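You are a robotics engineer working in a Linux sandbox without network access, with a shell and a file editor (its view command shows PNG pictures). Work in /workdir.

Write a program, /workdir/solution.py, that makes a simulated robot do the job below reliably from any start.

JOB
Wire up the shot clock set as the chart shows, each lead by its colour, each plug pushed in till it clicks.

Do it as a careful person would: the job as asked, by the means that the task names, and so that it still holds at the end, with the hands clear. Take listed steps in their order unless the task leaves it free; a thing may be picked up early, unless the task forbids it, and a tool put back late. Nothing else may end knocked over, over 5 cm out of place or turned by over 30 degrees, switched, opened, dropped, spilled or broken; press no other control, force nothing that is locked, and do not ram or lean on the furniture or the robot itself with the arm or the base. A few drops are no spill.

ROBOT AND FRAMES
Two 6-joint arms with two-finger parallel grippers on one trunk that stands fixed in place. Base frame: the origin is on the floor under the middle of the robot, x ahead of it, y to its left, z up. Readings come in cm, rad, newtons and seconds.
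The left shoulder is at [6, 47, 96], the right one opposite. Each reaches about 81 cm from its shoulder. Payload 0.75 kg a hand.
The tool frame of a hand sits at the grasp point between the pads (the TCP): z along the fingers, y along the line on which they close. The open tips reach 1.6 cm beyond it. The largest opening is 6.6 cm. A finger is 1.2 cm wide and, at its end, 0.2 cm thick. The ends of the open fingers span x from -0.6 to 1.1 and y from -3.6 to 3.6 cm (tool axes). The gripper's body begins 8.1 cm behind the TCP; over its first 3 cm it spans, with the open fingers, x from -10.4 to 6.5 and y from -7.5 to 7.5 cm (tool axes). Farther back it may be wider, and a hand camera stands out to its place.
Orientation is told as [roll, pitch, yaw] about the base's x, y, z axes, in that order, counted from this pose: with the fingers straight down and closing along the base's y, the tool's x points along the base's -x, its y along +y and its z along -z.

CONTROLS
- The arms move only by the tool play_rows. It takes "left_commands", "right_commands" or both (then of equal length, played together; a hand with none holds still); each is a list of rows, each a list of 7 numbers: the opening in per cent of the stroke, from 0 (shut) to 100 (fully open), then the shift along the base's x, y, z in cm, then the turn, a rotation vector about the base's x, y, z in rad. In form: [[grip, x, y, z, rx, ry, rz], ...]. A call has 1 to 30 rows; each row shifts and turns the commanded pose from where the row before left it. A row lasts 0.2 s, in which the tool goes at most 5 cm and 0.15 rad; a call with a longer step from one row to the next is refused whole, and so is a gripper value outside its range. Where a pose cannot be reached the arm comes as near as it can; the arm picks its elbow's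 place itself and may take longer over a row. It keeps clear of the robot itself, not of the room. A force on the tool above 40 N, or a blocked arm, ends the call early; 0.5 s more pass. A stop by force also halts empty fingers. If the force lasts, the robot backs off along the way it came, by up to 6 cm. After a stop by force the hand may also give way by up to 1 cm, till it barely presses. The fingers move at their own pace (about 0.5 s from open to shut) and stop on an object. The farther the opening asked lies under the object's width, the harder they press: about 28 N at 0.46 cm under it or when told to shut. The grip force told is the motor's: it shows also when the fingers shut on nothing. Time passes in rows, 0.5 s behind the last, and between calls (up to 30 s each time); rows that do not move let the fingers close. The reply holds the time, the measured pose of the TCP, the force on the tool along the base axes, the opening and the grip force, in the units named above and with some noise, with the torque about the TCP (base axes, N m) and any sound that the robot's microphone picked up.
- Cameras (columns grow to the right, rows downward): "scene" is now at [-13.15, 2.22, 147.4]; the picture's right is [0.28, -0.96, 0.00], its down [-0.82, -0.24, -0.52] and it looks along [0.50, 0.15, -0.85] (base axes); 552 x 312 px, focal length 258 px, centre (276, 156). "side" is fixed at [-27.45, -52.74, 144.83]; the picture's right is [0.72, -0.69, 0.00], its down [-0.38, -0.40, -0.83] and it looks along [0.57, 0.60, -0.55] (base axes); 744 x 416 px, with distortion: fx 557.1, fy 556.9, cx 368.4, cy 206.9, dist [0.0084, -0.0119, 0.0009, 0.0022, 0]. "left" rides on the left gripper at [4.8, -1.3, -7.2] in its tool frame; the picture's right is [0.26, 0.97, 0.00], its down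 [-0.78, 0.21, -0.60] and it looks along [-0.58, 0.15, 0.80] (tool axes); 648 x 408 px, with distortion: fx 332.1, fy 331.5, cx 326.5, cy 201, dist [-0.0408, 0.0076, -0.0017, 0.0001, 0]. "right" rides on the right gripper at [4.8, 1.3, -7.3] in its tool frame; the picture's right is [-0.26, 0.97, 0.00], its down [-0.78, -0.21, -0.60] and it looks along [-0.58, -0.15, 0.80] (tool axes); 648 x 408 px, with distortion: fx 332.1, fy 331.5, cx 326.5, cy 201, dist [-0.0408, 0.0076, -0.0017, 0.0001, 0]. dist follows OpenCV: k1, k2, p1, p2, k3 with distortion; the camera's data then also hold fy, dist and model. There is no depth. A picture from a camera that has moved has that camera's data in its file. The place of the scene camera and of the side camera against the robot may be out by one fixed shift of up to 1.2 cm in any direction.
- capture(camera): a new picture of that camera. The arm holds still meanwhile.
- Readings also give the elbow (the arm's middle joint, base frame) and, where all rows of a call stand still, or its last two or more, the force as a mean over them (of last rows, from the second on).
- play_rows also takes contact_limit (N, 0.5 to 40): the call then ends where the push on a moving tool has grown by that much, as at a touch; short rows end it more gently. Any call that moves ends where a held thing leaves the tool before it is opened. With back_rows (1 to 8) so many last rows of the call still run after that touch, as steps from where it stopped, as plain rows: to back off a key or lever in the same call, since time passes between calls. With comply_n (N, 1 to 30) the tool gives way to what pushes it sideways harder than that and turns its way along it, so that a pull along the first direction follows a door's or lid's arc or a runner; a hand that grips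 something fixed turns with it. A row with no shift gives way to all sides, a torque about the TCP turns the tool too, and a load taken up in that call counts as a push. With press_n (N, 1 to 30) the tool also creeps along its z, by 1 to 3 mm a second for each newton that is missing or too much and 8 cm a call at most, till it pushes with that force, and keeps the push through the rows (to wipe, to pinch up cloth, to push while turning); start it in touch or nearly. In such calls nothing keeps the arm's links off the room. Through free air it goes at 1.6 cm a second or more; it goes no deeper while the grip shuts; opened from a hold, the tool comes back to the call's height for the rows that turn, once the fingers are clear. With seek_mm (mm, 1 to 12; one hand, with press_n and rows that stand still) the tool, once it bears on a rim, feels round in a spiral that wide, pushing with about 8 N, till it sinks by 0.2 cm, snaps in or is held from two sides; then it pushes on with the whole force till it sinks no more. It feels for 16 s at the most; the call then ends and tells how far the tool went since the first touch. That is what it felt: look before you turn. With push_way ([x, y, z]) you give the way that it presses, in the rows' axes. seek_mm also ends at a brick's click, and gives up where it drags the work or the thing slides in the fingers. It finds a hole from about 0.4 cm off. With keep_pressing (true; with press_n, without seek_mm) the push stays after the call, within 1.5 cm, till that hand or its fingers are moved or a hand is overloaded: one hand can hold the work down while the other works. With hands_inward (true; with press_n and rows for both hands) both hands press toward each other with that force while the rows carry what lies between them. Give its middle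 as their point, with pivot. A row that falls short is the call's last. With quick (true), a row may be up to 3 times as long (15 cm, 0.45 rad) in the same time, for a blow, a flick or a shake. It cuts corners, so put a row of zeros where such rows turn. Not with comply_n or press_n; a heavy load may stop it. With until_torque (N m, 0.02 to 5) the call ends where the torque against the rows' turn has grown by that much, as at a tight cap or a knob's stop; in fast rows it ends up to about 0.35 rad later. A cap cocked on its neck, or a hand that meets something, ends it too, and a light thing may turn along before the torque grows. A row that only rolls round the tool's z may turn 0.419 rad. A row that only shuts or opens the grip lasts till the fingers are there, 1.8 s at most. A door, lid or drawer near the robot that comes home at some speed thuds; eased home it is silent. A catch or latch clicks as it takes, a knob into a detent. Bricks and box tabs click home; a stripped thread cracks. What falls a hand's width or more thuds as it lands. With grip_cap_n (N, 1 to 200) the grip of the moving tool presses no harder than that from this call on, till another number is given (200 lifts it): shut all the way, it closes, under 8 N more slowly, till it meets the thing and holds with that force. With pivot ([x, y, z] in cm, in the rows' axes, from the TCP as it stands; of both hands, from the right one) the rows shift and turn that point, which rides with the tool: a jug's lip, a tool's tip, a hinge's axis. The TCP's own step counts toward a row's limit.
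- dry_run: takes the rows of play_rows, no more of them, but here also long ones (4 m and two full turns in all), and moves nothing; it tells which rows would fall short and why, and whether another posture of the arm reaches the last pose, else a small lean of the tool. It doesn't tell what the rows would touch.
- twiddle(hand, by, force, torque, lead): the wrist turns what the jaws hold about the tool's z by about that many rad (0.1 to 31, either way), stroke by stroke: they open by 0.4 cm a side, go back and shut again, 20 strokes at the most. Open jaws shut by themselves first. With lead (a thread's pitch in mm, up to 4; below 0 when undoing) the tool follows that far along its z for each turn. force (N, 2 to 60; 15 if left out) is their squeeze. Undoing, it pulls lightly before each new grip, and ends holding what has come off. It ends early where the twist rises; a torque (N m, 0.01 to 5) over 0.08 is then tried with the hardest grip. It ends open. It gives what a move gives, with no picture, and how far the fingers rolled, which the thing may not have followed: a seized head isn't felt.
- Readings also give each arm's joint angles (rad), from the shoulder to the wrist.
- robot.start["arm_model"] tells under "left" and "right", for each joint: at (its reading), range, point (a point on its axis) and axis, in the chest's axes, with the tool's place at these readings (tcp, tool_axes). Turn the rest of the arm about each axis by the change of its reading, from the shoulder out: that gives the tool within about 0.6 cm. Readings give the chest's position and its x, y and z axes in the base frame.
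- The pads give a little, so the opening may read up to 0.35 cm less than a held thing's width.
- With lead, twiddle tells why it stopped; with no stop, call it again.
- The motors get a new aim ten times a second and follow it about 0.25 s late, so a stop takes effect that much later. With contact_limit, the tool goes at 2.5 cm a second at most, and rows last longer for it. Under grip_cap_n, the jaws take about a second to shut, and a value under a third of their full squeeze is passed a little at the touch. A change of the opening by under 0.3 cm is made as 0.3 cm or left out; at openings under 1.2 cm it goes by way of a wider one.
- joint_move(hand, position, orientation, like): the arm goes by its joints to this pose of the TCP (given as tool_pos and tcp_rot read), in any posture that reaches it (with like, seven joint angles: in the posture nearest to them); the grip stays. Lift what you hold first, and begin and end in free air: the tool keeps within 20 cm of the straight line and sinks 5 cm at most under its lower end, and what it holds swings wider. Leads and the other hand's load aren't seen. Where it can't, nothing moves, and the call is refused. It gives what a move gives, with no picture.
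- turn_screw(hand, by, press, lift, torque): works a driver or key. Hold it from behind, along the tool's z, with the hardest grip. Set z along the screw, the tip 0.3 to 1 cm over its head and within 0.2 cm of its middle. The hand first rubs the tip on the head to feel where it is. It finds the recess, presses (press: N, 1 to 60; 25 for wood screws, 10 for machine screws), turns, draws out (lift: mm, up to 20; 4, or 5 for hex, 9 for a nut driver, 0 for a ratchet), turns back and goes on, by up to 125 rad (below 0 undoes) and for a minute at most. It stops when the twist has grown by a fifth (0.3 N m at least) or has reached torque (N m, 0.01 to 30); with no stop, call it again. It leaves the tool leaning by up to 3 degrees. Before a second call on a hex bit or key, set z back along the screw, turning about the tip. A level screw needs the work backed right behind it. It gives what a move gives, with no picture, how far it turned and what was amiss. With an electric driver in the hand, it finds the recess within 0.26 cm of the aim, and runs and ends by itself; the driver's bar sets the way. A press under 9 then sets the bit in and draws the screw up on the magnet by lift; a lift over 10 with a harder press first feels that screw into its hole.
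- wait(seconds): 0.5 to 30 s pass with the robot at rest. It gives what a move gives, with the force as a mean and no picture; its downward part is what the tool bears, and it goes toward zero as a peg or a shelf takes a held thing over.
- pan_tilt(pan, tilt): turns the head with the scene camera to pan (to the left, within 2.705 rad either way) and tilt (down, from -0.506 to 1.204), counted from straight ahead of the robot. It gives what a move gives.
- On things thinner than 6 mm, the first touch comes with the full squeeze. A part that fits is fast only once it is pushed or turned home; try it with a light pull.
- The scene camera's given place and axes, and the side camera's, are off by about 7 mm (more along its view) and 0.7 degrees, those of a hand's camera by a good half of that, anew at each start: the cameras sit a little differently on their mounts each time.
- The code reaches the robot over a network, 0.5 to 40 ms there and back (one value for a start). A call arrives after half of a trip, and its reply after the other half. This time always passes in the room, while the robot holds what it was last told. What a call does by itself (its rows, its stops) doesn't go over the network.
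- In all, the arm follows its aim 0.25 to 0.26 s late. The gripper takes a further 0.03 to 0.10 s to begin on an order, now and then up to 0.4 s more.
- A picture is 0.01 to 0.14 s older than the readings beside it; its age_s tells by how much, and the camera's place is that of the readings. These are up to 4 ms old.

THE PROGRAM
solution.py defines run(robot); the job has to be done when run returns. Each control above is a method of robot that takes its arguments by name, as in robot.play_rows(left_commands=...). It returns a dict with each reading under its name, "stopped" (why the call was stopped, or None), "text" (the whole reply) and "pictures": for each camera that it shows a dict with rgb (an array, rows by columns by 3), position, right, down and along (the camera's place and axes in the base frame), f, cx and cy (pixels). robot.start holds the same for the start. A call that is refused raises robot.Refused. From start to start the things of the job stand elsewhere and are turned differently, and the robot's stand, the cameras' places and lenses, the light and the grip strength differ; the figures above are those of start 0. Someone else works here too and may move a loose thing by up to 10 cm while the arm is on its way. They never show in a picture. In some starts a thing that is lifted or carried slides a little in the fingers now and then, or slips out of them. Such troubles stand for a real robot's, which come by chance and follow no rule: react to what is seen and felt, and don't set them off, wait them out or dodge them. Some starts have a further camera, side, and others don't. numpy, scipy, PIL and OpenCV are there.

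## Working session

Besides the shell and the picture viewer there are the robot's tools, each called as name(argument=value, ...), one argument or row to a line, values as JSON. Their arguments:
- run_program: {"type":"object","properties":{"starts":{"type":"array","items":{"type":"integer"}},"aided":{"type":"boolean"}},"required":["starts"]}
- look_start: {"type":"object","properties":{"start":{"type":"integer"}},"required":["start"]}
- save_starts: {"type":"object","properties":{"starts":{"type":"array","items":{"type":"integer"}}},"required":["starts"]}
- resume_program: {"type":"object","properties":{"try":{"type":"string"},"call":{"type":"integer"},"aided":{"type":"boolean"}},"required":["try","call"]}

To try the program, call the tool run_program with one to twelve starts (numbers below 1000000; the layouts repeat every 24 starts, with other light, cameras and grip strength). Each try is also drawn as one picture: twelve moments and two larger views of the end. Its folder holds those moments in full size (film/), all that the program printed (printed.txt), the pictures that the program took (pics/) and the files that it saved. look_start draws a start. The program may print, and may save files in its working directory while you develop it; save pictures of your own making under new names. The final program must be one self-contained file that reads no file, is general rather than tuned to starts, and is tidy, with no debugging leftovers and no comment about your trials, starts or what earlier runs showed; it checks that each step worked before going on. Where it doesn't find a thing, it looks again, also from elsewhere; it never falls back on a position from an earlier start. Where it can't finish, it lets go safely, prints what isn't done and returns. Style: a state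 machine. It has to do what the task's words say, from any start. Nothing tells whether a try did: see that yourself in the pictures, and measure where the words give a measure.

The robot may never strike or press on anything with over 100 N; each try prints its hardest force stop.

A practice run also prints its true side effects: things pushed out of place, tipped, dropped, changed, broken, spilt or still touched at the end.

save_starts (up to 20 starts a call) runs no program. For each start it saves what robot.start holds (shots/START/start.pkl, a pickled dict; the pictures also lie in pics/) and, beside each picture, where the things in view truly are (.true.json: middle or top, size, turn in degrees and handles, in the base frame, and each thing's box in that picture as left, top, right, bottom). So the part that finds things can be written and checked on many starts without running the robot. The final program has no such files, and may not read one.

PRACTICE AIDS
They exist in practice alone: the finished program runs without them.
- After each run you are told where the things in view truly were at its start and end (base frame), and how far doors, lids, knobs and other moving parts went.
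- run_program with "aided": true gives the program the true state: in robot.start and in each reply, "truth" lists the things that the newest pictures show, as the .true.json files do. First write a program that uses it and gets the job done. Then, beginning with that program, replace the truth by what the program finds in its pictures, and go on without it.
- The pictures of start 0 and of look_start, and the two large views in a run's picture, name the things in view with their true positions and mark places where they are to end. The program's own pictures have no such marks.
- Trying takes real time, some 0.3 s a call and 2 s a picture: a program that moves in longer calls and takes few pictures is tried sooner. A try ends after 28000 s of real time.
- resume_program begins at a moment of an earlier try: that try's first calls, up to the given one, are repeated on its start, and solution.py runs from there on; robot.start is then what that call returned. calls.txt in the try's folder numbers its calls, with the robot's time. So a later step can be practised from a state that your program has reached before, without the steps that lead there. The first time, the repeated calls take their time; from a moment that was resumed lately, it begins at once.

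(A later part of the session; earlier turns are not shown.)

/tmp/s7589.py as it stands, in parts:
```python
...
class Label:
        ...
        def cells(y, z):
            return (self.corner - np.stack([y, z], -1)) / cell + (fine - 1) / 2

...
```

run_program(
  starts=[276,277,278,279,280,281,282,283,284,285,286,287],
)

```text
start 276: the program ran to its end; ended at 989 s after 571 calls; force stops 0; side effects: none; picture: runs/042_start276/film.png
truly, at the start (base frame, cm): blue lead middle [24.6, 18.6, 73.4]; blue plug middle [24.7, 35.6, 73.7], turned -8.0 degrees; red lead middle [29.5, 20.5, 73.4]; red plug middle [28.3, 37.3, 73.7], turned 177.0 degrees; red plug middle [32.3, 37.3, 73.7], turned 178.0 degrees; yellow lead middle [35.7, 20.5, 73.5]; yellow plug middle [35.1, 37.3, 73.7], turned -22.0 degrees; yellow plug middle [39.1, 37.3, 73.7], turned 12.0 degrees; white lead middle [29.1, -21.2, 74.3]; white plug middle [34.9, -7.1, 74.8], turned -9.0 degrees; hand switch middle [27.9, -6.0, 75.3], turned -99.0 degrees; game horn middle [47.6, 39.3, 79.8], turned -88.0 degrees; game console middle [49.2, -0.1, 77.3], turned -88.0 degrees; shot clock set board middle [49.0, 6.4, 73.5], turned -88.0 degrees; shot clock middle [48.1, 23.3, 80.8], turned -88.0 degrees; hand switch board middle [29.5, -18.4, 73.5], turned -99.0 degrees
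truly, at the end (base frame, cm): blue lead middle [30.8, 8.3, 75.0]; blue plug middle [45.5, -2.7, 77.6], turned -92.0 degrees; blue plug middle [44.4, 18.6, 77.6], turned 89.0 degrees; red lead middle [31.7, 25.4, 75.2]; red plug middle [43.8, 39.1, 77.6], turned 90.0 degrees; red plug middle [44.1, 27.6, 77.6], turned 91.0 degrees; yellow lead middle [31.7, -6.8, 76.1]; yellow plug middle [45.8, -23.8, 77.6], turned -88.0 degrees; yellow plug middle [45.8, 9.2, 77.6], turned -97.0 degrees; white lead middle [31.6, -18.2, 76.1]; white plug middle [45.3, -8.8, 77.6], turned 95.0 degrees; game horn middle [48.8, 39.3, 79.8], turned -88.0 degrees; shot clock middle [49.2, 23.3, 80.8], turned -88.0 degrees; possession arrow middle [50.8, -23.6, 79.8], turned -88.0 degrees; hand switch board middle [29.6, -18.4, 73.5], turned -99.0 degrees
dock, console SWITCH: the tip missed the hole
grasp, console CLOCK: the left arm did not finish its move: out of reach
All plugs are home.

start 277: the program ran to its end; ended at 851 s after 492 calls; force stops 0; side effects: none; picture: runs/042_start277/film.png
truly, at the start (base frame, cm): blue lead middle [28.0, 17.9, 73.3]; blue plug middle [24.4, 34.3, 73.7], turned 163.0 degrees; blue plug middle [28.4, 35.0, 73.7], turned 151.0 degrees; red lead middle [32.9, 14.9, 73.5]; red plug middle [32.9, 31.7, 73.7], turned -4.0 degrees; red plug middle [36.9, 31.5, 73.7], turned -4.0 degrees; yellow lead middle [39.1, 16.9, 73.4]; yellow plug middle [40.9, 33.7, 73.7], turned 169.0 degrees; yellow plug middle [44.8, 32.9, 73.7], turned 166.0 degrees; white lead middle [38.9, -22.5, 74.3]; white plug middle [40.7, -7.3, 74.8], turned 7.0 degrees; hand switch middle [33.7, -8.1, 75.3], turned -83.0 degrees; game horn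 middle [55.5, 34.7, 79.8], turned -89.0 degrees; game console middle [56.7, -4.8, 77.3], turned -89.0 degrees; hand switch board middle [38.6, -19.6, 73.5], turned -83.0 degrees; shot clock middle [55.9, 18.7, 80.8], turned -89.0 degrees
truly, at the end (base frame, cm): blue lead middle [38.7, 2.8, 75.4]; blue plug middle [52.5, -7.9, 77.6], turned -17.0 degrees; blue plug middle [52.1, 14.0, 77.6], turned 90.0 degrees; red lead middle [43.6, 18.1, 76.1]; red plug middle [51.3, 34.6, 77.6], turned -87.0 degrees; red plug middle [51.6, 23.0, 77.6], turned -87.0 degrees; yellow lead middle [45.6, -11.0, 76.4]; yellow plug middle [52.1, 4.1, 77.6], turned 94.0 degrees; yellow plug middle [53.0, -28.4, 77.6], turned -88.0 degrees; white lead middle [39.4, -22.5, 75.0]; white plug middle [52.6, -13.9, 77.6], turned -88.0 degrees; game horn middle [56.4, 34.7, 79.8], turned -89.0 degrees; possession arrow middle [58.0, -28.3, 79.8], turned -89.0 degrees; hand switch board middle [38.6, -19.6, 73.5], turned -83.0 degrees
dock, clock INPUT: the tip missed the hole
All plugs are home.

start 278: the program ran to its end; ended at 993 s after 579 calls; force stops 0; side effects: none; picture: runs/042_start278/film.png
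truly, at the start (base frame, cm): blue lead middle [28.2, 11.4, 73.4]; blue plug middle [24.7, 27.8, 73.7], turned 21.0 degrees; blue plug middle [28.6, 28.5, 73.7], turned 27.0 degrees; red lead middle [33.9, 16.8, 73.5]; red plug middle [32.9, 33.5, 73.7], turned 153.0 degrees; red plug middle [36.9, 33.7, 73.7], turned -178.0 degrees; yellow lead middle [41.7, 19.4, 73.5]; yellow plug middle [40.7, 36.1, 73.7], turned 43.0 degrees; yellow plug middle [44.7, 36.2, 73.7], turned 164.0 degrees; white lead middle [32.8, -26.9, 74.3]; white plug middle [35.8, -12.0, 74.8], turned 2.0 degrees; hand switch middle [28.8, -12.2, 75.3], turned -88.0 degrees; game console middle [53.5, -6.0, 77.3], turned -89.0 degrees; shot clock middle [53.0, 17.5, 80.8], turned -89.0 degrees; shot clock set board middle [53.5, 0.5, 73.5], turned -89.0 degrees; game horn middle [52.8, 33.5, 79.8], turned -89.0 degrees
truly, at the end (base frame, cm): blue lead middle [35.4, 2.3, 75.3]; blue plug middle [49.4, -9.0, 77.6], turned -82.0 degrees; blue plug middle [49.0, 13.0, 77.6], turned 87.0 degrees; red lead middle [32.4, 27.0, 75.3]; red plug middle [48.8, 33.5, 77.6], turned 88.0 degrees; red plug middle [49.0, 22.0, 77.6], turned 89.0 degrees; yellow lead middle [36.2, -11.1, 75.7]; yellow plug middle [49.4, -29.5, 77.6], turned -89.0 degrees; yellow plug middle [49.3, 3.0, 77.6], turned 94.0 degrees; white lead middle [34.8, -24.9, 75.0]; white plug middle [49.4, -15.0, 77.6], turned -89.0 degrees; game horn middle [53.9, 33.5, 79.8], turned -90.0 degrees; possession arrow middle [54.4, -29.5, 79.8], turned -89.0 degrees; hand switch board middle [32.7, -24.1, 73.5], turned -88.0 degrees
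dock, arrow INPUT: the tip missed the hole
dock, arrow INPUT: the tip missed the hole
grasp, console ARROW: the left arm did not finish its move: stopped in row 4 (left hand): the held thing left the tool; the commanded pose is now the measured one
All plugs are home.

start 279: the program ran to its end; ended at 977 s after 546 calls; force stops 0; side effects: none; picture: runs/042_start279/film.png
truly, at the start (base frame, cm): blue lead middle [27.3, 15.4, 73.4]; blue plug middle [24.8, 32.0, 73.7], turned 17.0 degrees; blue plug middle [28.8, 32.5, 73.7], turned 24.0 degrees; red lead middle [33.3, 16.5, 73.5]; red plug middle [32.8, 33.2, 73.7], turned -66.0 degrees; red plug middle [36.8, 33.2, 73.7], turned 14.0 degrees; yellow lead middle [43.7, 18.1, 73.4]; yellow plug middle [43.3, 34.8, 73.7], turned 10.0 degrees; yellow plug middle [47.3, 34.8, 73.7], turned 8.0 degrees; white lead middle [38.0, -32.9, 74.3]; white plug middle [41.3, -18.0, 74.8], turned 1.0 degrees; hand switch middle [34.3, -18.1, 75.3], turned -89.0 degrees; game console middle [57.3, -7.4, 77.3], turned -91.0 degrees; shot clock middle [57.6, 16.1, 80.8], turned -91.0 degrees; shot clock set board middle [57.5, -0.9, 73.5], turned -91.0 degrees; game horn middle [58.0, 32.1, 79.8], turned -91.0 degrees
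truly, at the end (base frame, cm): blue lead middle [39.2, 1.2, 75.8]; blue plug middle [52.7, -10.2, 77.6], turned 34.0 degrees; blue plug middle [53.2, 11.7, 77.6], turned 80.0 degrees; red lead middle [41.0, 32.2, 75.0]; red plug middle [53.7, 32.2, 77.6], turned -92.0 degrees; red plug middle [53.4, 20.8, 77.6], turned 89.0 degrees; yellow lead middle [42.2, -13.6, 75.5]; yellow plug middle [53.0, 1.8, 77.6], turned 90.0 degrees; yellow plug middle [52.1, -30.7, 77.7], turned -91.0 degrees; white lead middle [38.7, -23.6, 74.9]; white plug middle [52.5, -16.2, 77.6], turned -91.0 degrees; hand switch board middle [37.9, -30.0, 73.5], turned -89.0 degrees; possession arrow middle [57.1, -30.9, 79.8], turned -91.0 degrees; game horn middle [58.7, 32.1, 79.8], turned -91.0 degrees
All plugs are home.

start 280: the program ran to its end; ended at 1048 s after 584 calls; force stops 1, the hardest at 44 N; side effects: none; picture: runs/042_start280/film.png
truly, at the start (base frame, cm): blue lead middle [25.2, 19.4, 73.4]; blue plug middle [24.5, 36.1, 73.7], turned 11.0 degrees; blue plug middle [28.5, 36.2, 73.7], turned 15.0 degrees; red lead middle [33.8, 15.8, 73.4]; red plug middle [33.1, 32.5, 73.7], turned 11.0 degrees; red plug middle [37.1, 32.6, 73.7], turned 15.0 degrees; yellow lead middle [45.6, 16.8, 73.4]; yellow plug middle [42.6, 33.3, 73.7], turned 19.0 degrees; yellow plug middle [46.6, 33.9, 73.7], turned 18.0 degrees; white lead middle [36.1, -26.3, 74.3]; white plug middle [42.8, -12.7, 74.8], turned -13.0 degrees; hand switch middle [36.0, -11.1, 75.3], turned -103.0 degrees; game horn middle [57.6, 32.3, 79.8], turned -92.0 degrees; game console middle [56.7, -7.2, 77.3], turned -92.0 degrees; hand switch board middle [36.7, -23.6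, 73.5], turned -103.0 degrees; shot clock set board middle [57.0, -0.7, 73.5], turned -92.0 degrees
truly, at the end (base frame, cm): blue lead middle [40.3, -2.4, 75.5]; blue plug middle [52.1, -10.1, 77.6], turned -91.0 degrees; blue plug middle [52.7, 11.9, 77.6], turned 82.0 degrees; red lead middle [36.6, 26.6, 75.2]; red plug middle [53.3, 32.4, 77.6], turned 87.0 degrees; red plug middle [52.9, 20.9, 77.6], turned 87.0 degrees; yellow lead middle [46.1, -14.8, 76.7]; yellow plug middle [52.5, 1.9, 77.6], turned -91.0 degrees; yellow plug middle [51.5, -30.5, 77.7], turned -93.0 degrees; white lead middle [37.0, -24.1, 74.9]; white plug middle [51.9, -16.0, 77.6], turned -92.0 degrees; hand switch board middle [36.2, -23.3, 73.5], turned -105.0 degrees; possession arrow middle [56.5, -30.7, 79.8], turned -92.0 degrees; game horn middle [58.3, 32.3, 79.8], turned -92.0 degrees
dock, arrow INPUT: the plug has slid in the fingers
grasp, arrow INPUT: the right arm did not finish its move: stopped in row 3 (right hand): the force on the tool passed its limit at 44 N (the readings are from after the stop); the commanded pose is now the measured one
All plugs are home.

start 281: the program ran to its end; ended at 881 s after 502 calls; force stops 0; side effects: none; picture: runs/042_start281/film.png
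truly, at the start (base frame, cm): blue lead middle [23.6, 16.6, 73.3]; blue plug middle [25.1, 33.2, 73.7], turned -4.0 degrees; blue plug middle [29.1, 32.8, 73.7], turned 5.0 degrees; red lead middle [33.8, 15.6, 73.4]; red plug middle [33.3, 32.3, 73.7], turned 10.0 degrees; red plug middle [37.4, 32.3, 73.7], turned 15.0 degrees; yellow lead middle [40.8, 15.0, 73.5]; yellow plug middle [41.4, 31.7, 73.7], turned 43.0 degrees; yellow plug middle [45.3, 31.4, 73.7], turned 14.0 degrees; white lead middle [39.1, -27.5, 74.3]; white plug middle [42.9, -12.8, 74.8], turned -1.0 degrees; hand switch middle [35.9, -12.6, 75.3], turned -91.0 degrees; game horn middle [54.5, 35.6, 79.8], turned -90.0 degrees; game console middle [55.0, -3.9, 77.3], turned -90.0 degrees; shot clock middle [54.6, 19.6, 80.8], turned -90.0 degrees; shot clock set board middle [55.0, 2.6, 73.5], turned -90.0 degrees
truly, at the end (base frame, cm): blue lead middle [36.8, 4.3, 75.5]; blue plug middle [50.9, -6.9, 77.6], turned 82.0 degrees; blue plug middle [50.6, 15.1, 77.6], turned 86.0 degrees; red lead middle [34.0, 29.4, 75.2]; red plug middle [50.5, 35.6, 77.6], turned 87.0 degrees; red plug middle [50.5, 24.1, 77.6], turned 89.0 degrees; yellow lead middle [36.3, -10.1, 75.3]; yellow plug middle [50.8, -27.4, 77.6], turned -90.0 degrees; yellow plug middle [50.8, 5.1, 77.6], turned 94.0 degrees; white lead middle [39.1, -24.2, 75.0]; white plug middle [50.9, -12.9, 77.6], turned -90.0 degrees; game horn middle [55.5, 35.6, 79.8], turned -90.0 degrees; hand switch board middle [39.1, -24.7, 73.5], turned -91.0 degrees; possession arrow middle [55.8, -27.3, 79.8], turned -90.0 degrees; shot clock middle [55.6, 19.6, 80.8], turned -90.0 degrees
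All plugs are home.

start 282: the program ran to its end; ended at 966 s after 550 calls; force stops 0; side effects: none; picture: runs/042_start282/film.png
truly, at the start (base frame, cm): blue lead middle [25.3, 14.0, 73.4]; blue plug middle [25.7, 30.8, 73.7], turned 8.0 degrees; blue plug middle [29.7, 30.6, 73.7], turned 12.0 degrees; red lead middle [33.8, 15.6, 73.4]; red plug middle [33.3, 32.3, 73.7], turned 16.0 degrees; red plug middle [37.3, 32.3, 73.7], turned 17.0 degrees; yellow lead middle [40.2, 15.7, 73.5]; yellow plug middle [40.8, 32.5, 73.7], turned -10.0 degrees; yellow plug middle [44.7, 32.2, 73.7], turned 5.0 degrees; white lead middle [32.2, -27.8, 74.3]; white plug middle [37.1, -13.3, 74.8], turned -6.0 degrees; hand switch middle [30.2, -12.6, 75.3], turned -96.0 degrees; game console middle [53.9, -3.5, 77.3], turned -91.0 degrees; game horn middle [54.4, 36.0, 79.8], turned -91.0 degrees; shot clock set board middle [54.1, 3.0, 73.5], turned -91.0 degrees; shot clock middle [54.1, 20.0, 80.8], turned -91.0 degrees
truly, at the end (base frame, cm): blue lead middle [36.0, 5.2, 75.7]; blue plug middle [49.5, -6.4, 77.6], turned 76.0 degrees; blue plug middle [49.9, 15.9, 77.6], turned 84.0 degrees; red lead middle [34.3, 30.7, 75.2]; red plug middle [51.3, 36.0, 77.6], turned 86.0 degrees; red plug middle [50.5, 24.9, 77.6], turned 85.0 degrees; yellow lead middle [34.7, -10.4, 76.3]; yellow plug middle [48.9, -26.9, 77.6], turned 87.0 degrees; yellow plug middle [49.7, 5.6, 77.6], turned 90.0 degrees; white lead middle [35.4, -23.4, 75.0]; white plug middle [49.4, -12.4, 77.6], turned -91.0 degrees; game horn middle [56.3, 35.9, 79.8], turned -91.0 degrees; hand switch board middle [32.3, -25.0, 73.5], turned -97.0 degrees; possession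 arrow middle [53.9, -27.0, 79.8], turned -91.0 degrees; shot clock middle [55.2, 20.1, 80.8], turned -93.0 degrees
dock, arrow INPUT: the plug has slid in the fingers
All plugs are home.

start 283: the program ran to its end; ended at 864 s after 492 calls; force stops 0; side effects: none; picture: runs/042_start283/film.png
truly, at the start (base frame, cm): blue lead middle [19.5, 17.6, 68.4]; blue plug middle [24.4, 31.3, 73.7], turned -32.0 degrees; blue plug middle [28.2, 29.8, 73.7], turned -27.0 degrees; red lead middle [33.8, 15.6, 73.4]; red plug middle [33.3, 32.3, 73.7], turned 10.0 degrees; red plug middle [37.3, 32.3, 73.7], turned 14.0 degrees; yellow lead middle [44.0, 16.7, 73.4]; yellow plug middle [42.7, 33.4, 73.7], turned 13.0 degrees; yellow plug middle [46.7, 33.6, 73.7], turned 11.0 degrees; white lead middle [37.4, -30.7, 74.3]; white plug middle [38.8, -15.5, 74.8], turned 8.0 degrees; game horn middle [57.1, 34.0, 79.8], turned -92.0 degrees; shot clock middle [56.7, 18.0, 80.8], turned -92.0 degrees; hand switch middle [31.9, -16.5, 75.3], turned -82.0 degrees; game console middle [56.3, -5.5, 77.3], turned -92.0 degrees; shot clock set board middle [56.5, 1.0, 73.5], turned -92.0 degrees
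truly, at the end (base frame, cm): blue lead middle [40.6, -0.2, 75.5]; blue plug middle [52.0, -8.5, 77.6], turned -91.0 degrees; blue plug middle [52.5, 13.6, 77.6], turned -91.0 degrees; red lead middle [36.4, 28.5, 75.3]; red plug middle [53.0, 34.1, 77.6], turned 88.0 degrees; red plug middle [52.8, 22.6, 77.6], turned 87.0 degrees; yellow lead middle [46.0, -16.3, 75.1]; yellow plug middle [51.3, -28.9, 77.6], turned -91.0 degrees; yellow plug middle [52.2, 3.5, 77.6], turned -87.0 degrees; white lead middle [40.9, -26.4, 75.2]; white plug middle [52.0, -14.5, 77.6], turned -90.0 degrees; hand switch board middle [37.0, -27.9, 73.5], turned -82.0 degrees; game horn middle [58.0, 34.0, 79.8], turned -92.0 degrees; possession arrow middle [56.3, -29.0, 79.8], turned -92.0 degrees; hand switch middle [31.8, -16.5, 75.3], turned -83.0 degrees
All plugs are home.

start 284: the program ran to its end; ended at 865 s after 483 calls; force stops 0; side effects: none; picture: runs/042_start284/film.png
truly, at the start (base frame, cm): blue lead middle [40.7, 25.3, 73.4]; blue plug middle [36.7, 41.6, 73.8], turned 10.0 degrees; blue plug middle [40.4, 42.3, 73.8], turned 10.0 degrees; red lead middle [34.2, 15.5, 73.4]; red plug middle [33.3, 32.3, 73.7], turned 3.0 degrees; red plug middle [37.2, 32.3, 73.8], turned 0.0 degrees; yellow lead middle [45.4, 16.5, 73.5]; yellow plug middle [41.2, 32.9, 73.8], turned 10.0 degrees; yellow plug middle [45.1, 33.6, 73.8], turned 10.0 degrees; white lead middle [33.6, -25.1, 74.3]; white plug middle [38.8, -10.8, 74.8], turned -7.0 degrees; hand switch middle [31.8, -10.0, 75.3], turned -97.0 degrees; game horn middle [57.9, 35.3, 79.8], turned -92.0 degrees; hand switch board middle [33.9, -22.3, 73.5], turned -97.0 degrees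; game console middle [56.5, -4.2, 77.3], turned -92.0 degrees; shot clock middle [57.2, 19.3, 80.8], turned -92.0 degrees
truly, at the end (base frame, cm): blue lead middle [38.2, 3.5, 75.6]; blue plug middle [52.1, -7.0, 77.6], turned 86.0 degrees; blue plug middle [52.9, 14.9, 77.6], turned 88.0 degrees; red lead middle [37.0, 29.6, 75.3]; red plug middle [53.7, 35.4, 77.6], turned 87.0 degrees; red plug middle [53.3, 23.9, 77.6], turned 86.0 degrees; yellow lead middle [42.2, -13.0, 75.8]; yellow plug middle [52.9, 5.0, 77.6], turned -90.0 degrees; yellow plug middle [51.0, -27.5, 77.6], turned -92.0 degrees; white lead middle [36.6, -22.3, 74.8]; white plug middle [51.8, -13.0, 77.6], turned -93.0 degrees; game horn middle [58.8, 35.2, 79.8], turned -92.0 degrees; hand switch board middle [34.0, -22.6, 73.5], turned -97.0 degrees; possession arrow middle [56.0, -27.7, 79.8], turned -92.0 degrees
All plugs are home.

start 285: the program ran to its end; ended at 899 s after 511 calls; force stops 0; side effects: none; picture: runs/042_start285/film.png
truly, at the start (base frame, cm): blue lead middle [23.7, 16.0, 73.4]; blue plug middle [25.1, 32.6, 73.7], turned -2.0 degrees; blue plug middle [29.1, 32.2, 73.7], turned 6.0 degrees; red lead middle [33.8, 10.6, 73.4]; red plug middle [33.3, 27.3, 73.7], turned 10.0 degrees; red plug middle [37.3, 27.3, 73.7], turned 16.0 degrees; yellow lead middle [40.8, 12.4, 73.5]; yellow plug middle [40.8, 29.2, 73.7], turned 23.0 degrees; yellow plug middle [44.8, 29.1, 73.7], turned 11.0 degrees; white lead middle [33.7, -34.1, 74.3]; white plug middle [36.3, -19.1, 74.8], turned 3.0 degrees; hand switch middle [29.4, -19.5, 75.3], turned -87.0 degrees; game horn middle [53.3, 28.8, 79.8], turned -90.0 degrees; shot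 clock middle [53.3, 12.8, 80.8], turned -90.0 degrees; game console middle [53.5, -10.7, 77.3], turned -90.0 degrees; shot clock set board middle [53.5, -4.2, 73.5], turned -90.0 degrees
truly, at the end (base frame, cm): blue lead middle [35.8, -2.2, 75.2]; blue plug middle [49.4, -13.6, 77.6], turned -89.0 degrees; blue plug middle [49.9, 8.3, 77.6], turned -67.0 degrees; red lead middle [32.9, 22.4, 75.2]; red plug middle [49.3, 28.9, 77.6], turned 88.0 degrees; red plug middle [49.6, 17.3, 77.6], turned 90.0 degrees; yellow lead middle [35.1, -18.2, 75.9]; yellow plug middle [49.1, -34.1, 77.6], turned -90.0 degrees; yellow plug middle [49.6, -1.6, 77.6], turned -92.0 degrees; white lead middle [36.0, -30.8, 75.0]; white plug middle [49.3, -19.6, 77.6], turned -91.0 degrees; hand switch board middle [33.6, -31.3, 73.5], turned -87.0 degrees; possession arrow middle [54.1, -34.1, 79.8], turned -90.0 degrees; game horn middle [54.3, 28.9, 79.8], turned -90.0 degrees; hand switch middle [29.3, -19.4, 75.3], turned -88.0 degrees
dock, console ARROW: the tip missed the hole
All plugs are home.

start 286: the program ran to its end; ended at 909 s after 512 calls; force stops 0; side effects: none; picture: runs/042_start286/film.png
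truly, at the start (base frame, cm): blue lead middle [26.0, 18.0, 73.4]; blue plug middle [24.5, 34.7, 73.7], turned 7.0 degrees; blue plug middle [28.6, 34.9, 73.7], turned 16.0 degrees; red lead middle [33.6, 22.5, 73.7]; red plug middle [32.0, 39.3, 73.7], turned 174.0 degrees; red plug middle [36.0, 39.4, 73.7], turned 177.0 degrees; yellow lead middle [36.3, 26.7, 73.4]; yellow plug middle [42.3, 42.4, 73.7], turned 156.0 degrees; yellow plug middle [45.9, 40.8, 73.7], turned 154.0 degrees; white lead middle [36.2, -19.3, 74.3]; white plug middle [43.1, -5.7, 74.8], turned -14.0 degrees; hand switch middle [36.3, -4.1, 75.3], turned -104.0 degrees; hand switch board middle [36.9, -16.6, 73.5], turned -104.0 degrees; game horn middle [56.0, 38.6, 79.8], turned -89.0 degrees; game console middle [56.7, -0.9, 77.3], turned -89.0 degrees; shot clock middle [56.2, 22.6, 80.8], turned -89.0 degrees
truly, at the end (base frame, cm): blue lead middle [38.7, 6.7, 75.4]; blue plug middle [52.3, -4.0, 77.6], turned -89.0 degrees; blue plug middle [52.0, 18.0, 77.6], turned 89.0 degrees; red lead middle [35.4, 31.7, 75.4]; red plug middle [52.0, 38.5, 77.6], turned 90.0 degrees; red plug middle [51.9, 27.0, 77.6], turned 89.0 degrees; yellow lead middle [37.6, -8.5, 75.4]; yellow plug middle [52.2, 7.9, 77.6], turned -84.0 degrees; yellow plug middle [52.5, -24.5, 77.6], turned -89.0 degrees; white lead middle [37.3, -18.0, 75.0]; white plug middle [52.5, -10.1, 77.6], turned -89.0 degrees; game horn middle [57.0, 38.6, 79.8], turned -89.0 degrees; possession arrow middle [57.5, -24.4, 79.8], turned -89.0 degrees; shot clock middle [57.0, 22.6, 80.8], turned -89.0 degrees; hand switch board middle [36.9, -16.9, 73.5], turned -103.0 degrees
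All plugs are home.

start 287: the program ran to its end; ended at 858 s after 482 calls; force stops 0; side effects: none; picture: runs/042_start287/film.png
truly, at the start (base frame, cm): blue lead middle [31.3, 10.7, 73.4]; blue plug middle [25.7, 26.5, 73.7], turned 30.0 degrees; blue plug middle [29.6, 27.6, 73.7], turned -15.0 degrees; red lead middle [34.3, 15.5, 73.4]; red plug middle [33.3, 32.3, 73.7], turned 177.0 degrees; red plug middle [37.3, 32.3, 73.7], turned 159.0 degrees; yellow lead middle [44.2, 17.6, 73.4]; yellow plug middle [43.1, 34.3, 73.7], turned 13.0 degrees; yellow plug middle [47.1, 34.5, 73.7], turned 12.0 degrees; white lead middle [38.1, -27.3, 74.3]; white plug middle [43.1, -12.9, 74.8], turned -6.0 degrees; hand switch middle [36.1, -12.2, 75.3], turned -96.0 degrees; game horn middle [57.6, 33.3, 79.8], turned -92.0 degrees; game console middle [56.5, -6.2, 77.3], turned -92.0 degrees; shot clock set board middle [56.8, 0.3, 73.5], turned -92.0 degrees; shot clock middle [57.1, 17.3, 80.8], turned -92.0 degrees
truly, at the end (base frame, cm): blue lead middle [38.9, 2.5, 75.5]; blue plug middle [52.1, -9.1, 77.6], turned -71.0 degrees; blue plug middle [52.8, 12.9, 77.6], turned 85.0 degrees; red lead middle [36.8, 27.7, 75.2]; red plug middle [53.6, 33.5, 77.6], turned 86.0 degrees; red plug middle [53.1, 21.9, 77.6], turned 87.0 degrees; yellow lead middle [43.0, -15.4, 75.7]; yellow plug middle [51.3, -29.5, 77.6], turned -92.0 degrees; yellow plug middle [52.5, 2.9, 77.6], turned -90.0 degrees; white lead middle [40.6, -25.1, 75.1]; white plug middle [52.0, -15.1, 77.6], turned -91.0 degrees; hand switch board middle [38.4, -24.5, 73.5], turned -96.0 degrees; possession arrow middle [56.3, -29.7, 79.8], turned -92.0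 degrees; game horn middle [58.6, 33.3, 79.8], turned -92.0 degrees
All plugs are home.
```

```bash
cd /workdir && cmp solution.py old/final_v4.py && echo same && ls runs | tail -26 && cat dev/last.py && ls runs/042_start279 && ls runs/042_start279/film
```

```text
same
040_start261
040_start263
041_start264
041_start265
041_start266
041_start267
041_start268
041_start269
041_start270
041_start271
041_start272
041_start273
041_start274
041_start275
042_start276
042_start277
042_start278
042_start279
042_start280
042_start281
042_start282
042_start283
042_start284
042_start285
042_start286
042_start287
import sys,glob,cv2,numpy as np
rows=[]
for d in sys.argv[1:]:
    F=sorted(glob.glob(d+'/pics/*.png'))
    F=[f for f in F if 'left' in f or 'right' in f][-7:]
    ims=[cv2.resize(cv2.imread(f)[::-1,::-1][130:390,170:490],(256,208),interpolation=cv2.INTER_AREA) for f in F]
    r=np.hstack(ims); cv2.putText(r,d.split('start')[-1],(4,20),0,.7,(0,255,0),2); rows.append(r)
cv2.imwrite('dev/a.png',np.vstack(rows))
calls.txt
film
film.png
pics
printed.txt
solution.py
00_0s.png
01_32s.png
02_74s.png
03_99s.png
04_154s.png
05_226s.png
06_318s.png
07_442s.png
08_616s.png
09_725s.png
10_850s.png
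11_977s.png
```

```bash
cd /workdir && cat runs/042_start279/printed.txt | tail -60; wc solution.py
```

```text
All plugs are home.
 1741 10894 89857 solution.py
```

View /workdir/runs/042_start279/film.png

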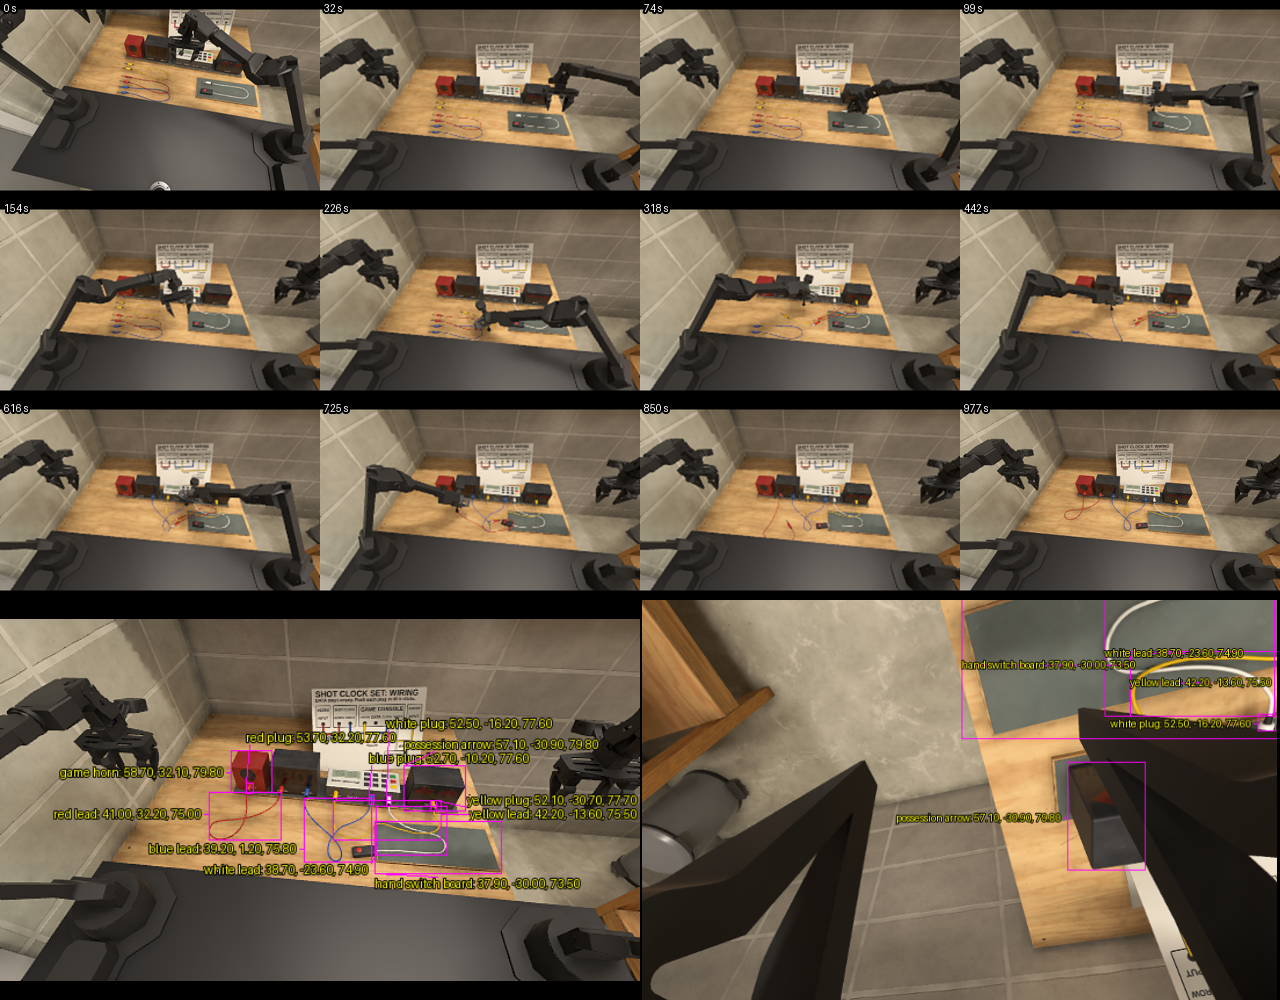

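```bash
cd /workdir && cat dev/pics.py; echo; awk '{print}' runs/042_start279/calls.txt | cut -c1-170 | awk -F'[ ,]+' '{print}' | sed -n '1,5p'; wc -l runs/042_start279/calls.txt; ls runs/042_start279/pics | wc -l; ls src; wc -l src/*
```

```text
import sys,glob,cv2,numpy as np
d,cols,sc=sys.argv[1],int(sys.argv[2]),float(sys.argv[3]); lo,hi=int(sys.argv[4]),int(sys.argv[5])
F=[f for f in sorted(glob.glob(d+'/pics/*.png')) if lo<=int(f.split('/')[-1][:3])<=hi]
ims=[]
for f in F:
    im=cv2.resize(cv2.imread(f)[::-1,::-1],(int(648*sc),int(408*sc)),interpolation=cv2.INTER_AREA); cv2.putText(im,f.split('/')[-1][:-4],(4,20),0,.7,(0,255,0),2); ims.append(im)
while len(ims)%cols: ims.append(ims[0]*0)
cv2.imwrite('dev/a.png',np.vstack([np.hstack(ims[j:j+cols]) for j in range(0,len(ims),cols)]))

1 2.0 s play_rows
2 6.5 s play_rows
3 7.7 s pan_tilt
4 7.7 s capture
5 10.1 s play_rows
546 runs/042_start279/calls.txt
252
10_geometry.py
20_camera.py
30_face.py
40_plug.py
50_arm.py
60_room.py
70_job.py
  138 src/10_geometry.py
  137 src/20_camera.py
  219 src/30_face.py
  211 src/40_plug.py
  216 src/50_arm.py
  272 src/60_room.py
  572 src/70_job.py
 1765 total
```

```bash
cd /workdir && python3 -c "
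import cv2,numpy as np,glob
F=sorted(glob.glob('runs/042_start279/film/*.png'))
ims=[cv2.imread(f) for f in F]
print(ims[0].shape)
sel=[ims[i] for i in (6,7,8,9,10,11)]
h,w=sel[0].shape[:2]
sel=[cv2.resize(s[int(h*.35):int(h*.8),int(w*.25):int(w*.85)],None,fx=2.2,fy=2.2,interpolation=cv2.INTER_CUBIC) for s in sel]
cv2.imwrite('dev/a.png',np.vstack([np.hstack(sel[i:i+2]) for i in (0,2,4)]))
"
```

```text
(400, 640, 3)
```

View /workdir/dev/a.png

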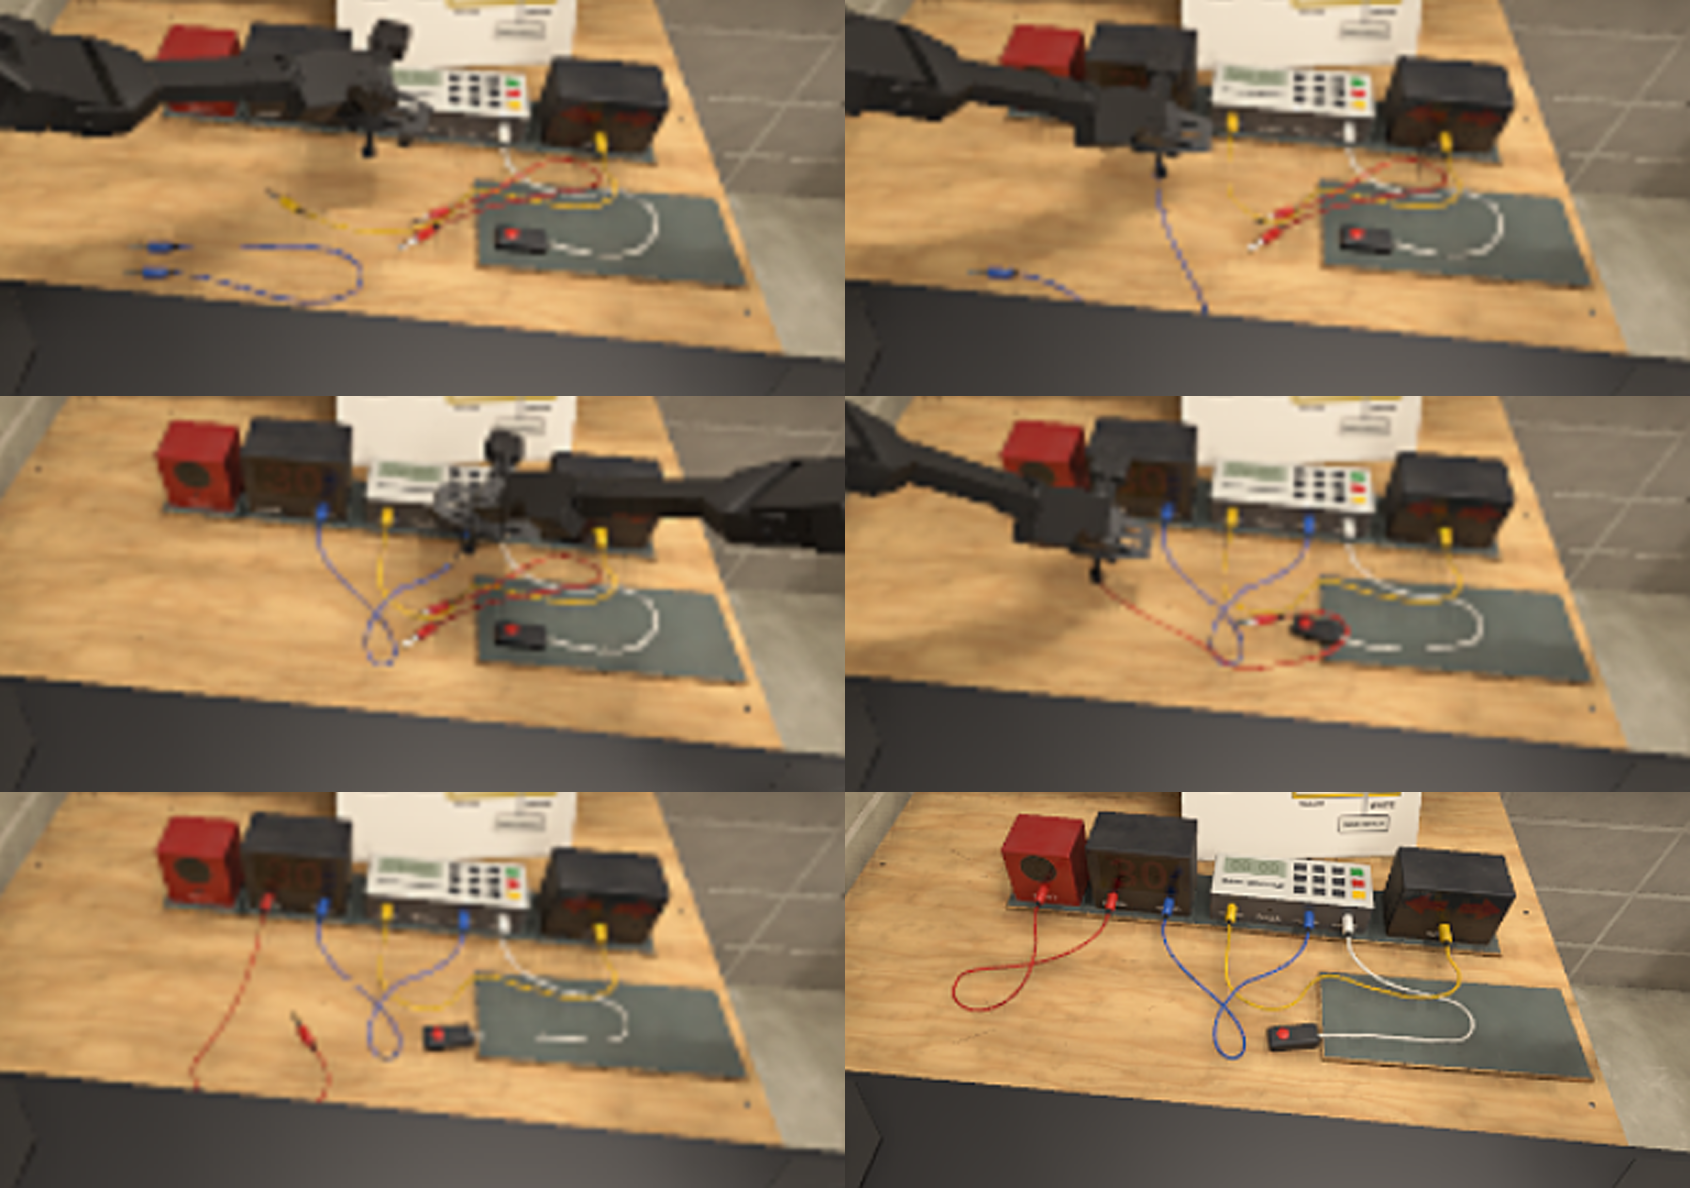

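```bash
cd /workdir && cat > dev/ends.py <<'E'
import sys,glob,cv2,numpy as np
out=sys.argv[1]; cells=[]
for d in sys.argv[2:]:
    F=sorted(glob.glob(d+'/film/*.png'))
    pair=[]
    for f in (F[1],F[-1]):
        s=cv2.imread(f); h,w=s.shape[:2]
        s=cv2.resize(s[int(h*.30):int(h*.85),int(w*.2):int(w*.85)],(416,220),interpolation=cv2.INTER_AREA)
        pair.append(s)
    c=np.hstack(pair); cv2.putText(c,d.split('start')[-1],(4,20),0,.7,(0,255,0),2); cells.append(c)
cv2.imwrite(out,np.vstack([np.hstack(cells[i:i+2]) for i in range(0,len(cells),2)]))
E
python3 dev/ends.py dev/e42.png runs/042_start*; python3 dev/ends.py dev/e41.png runs/041_start*
```

```text
(no output)
```

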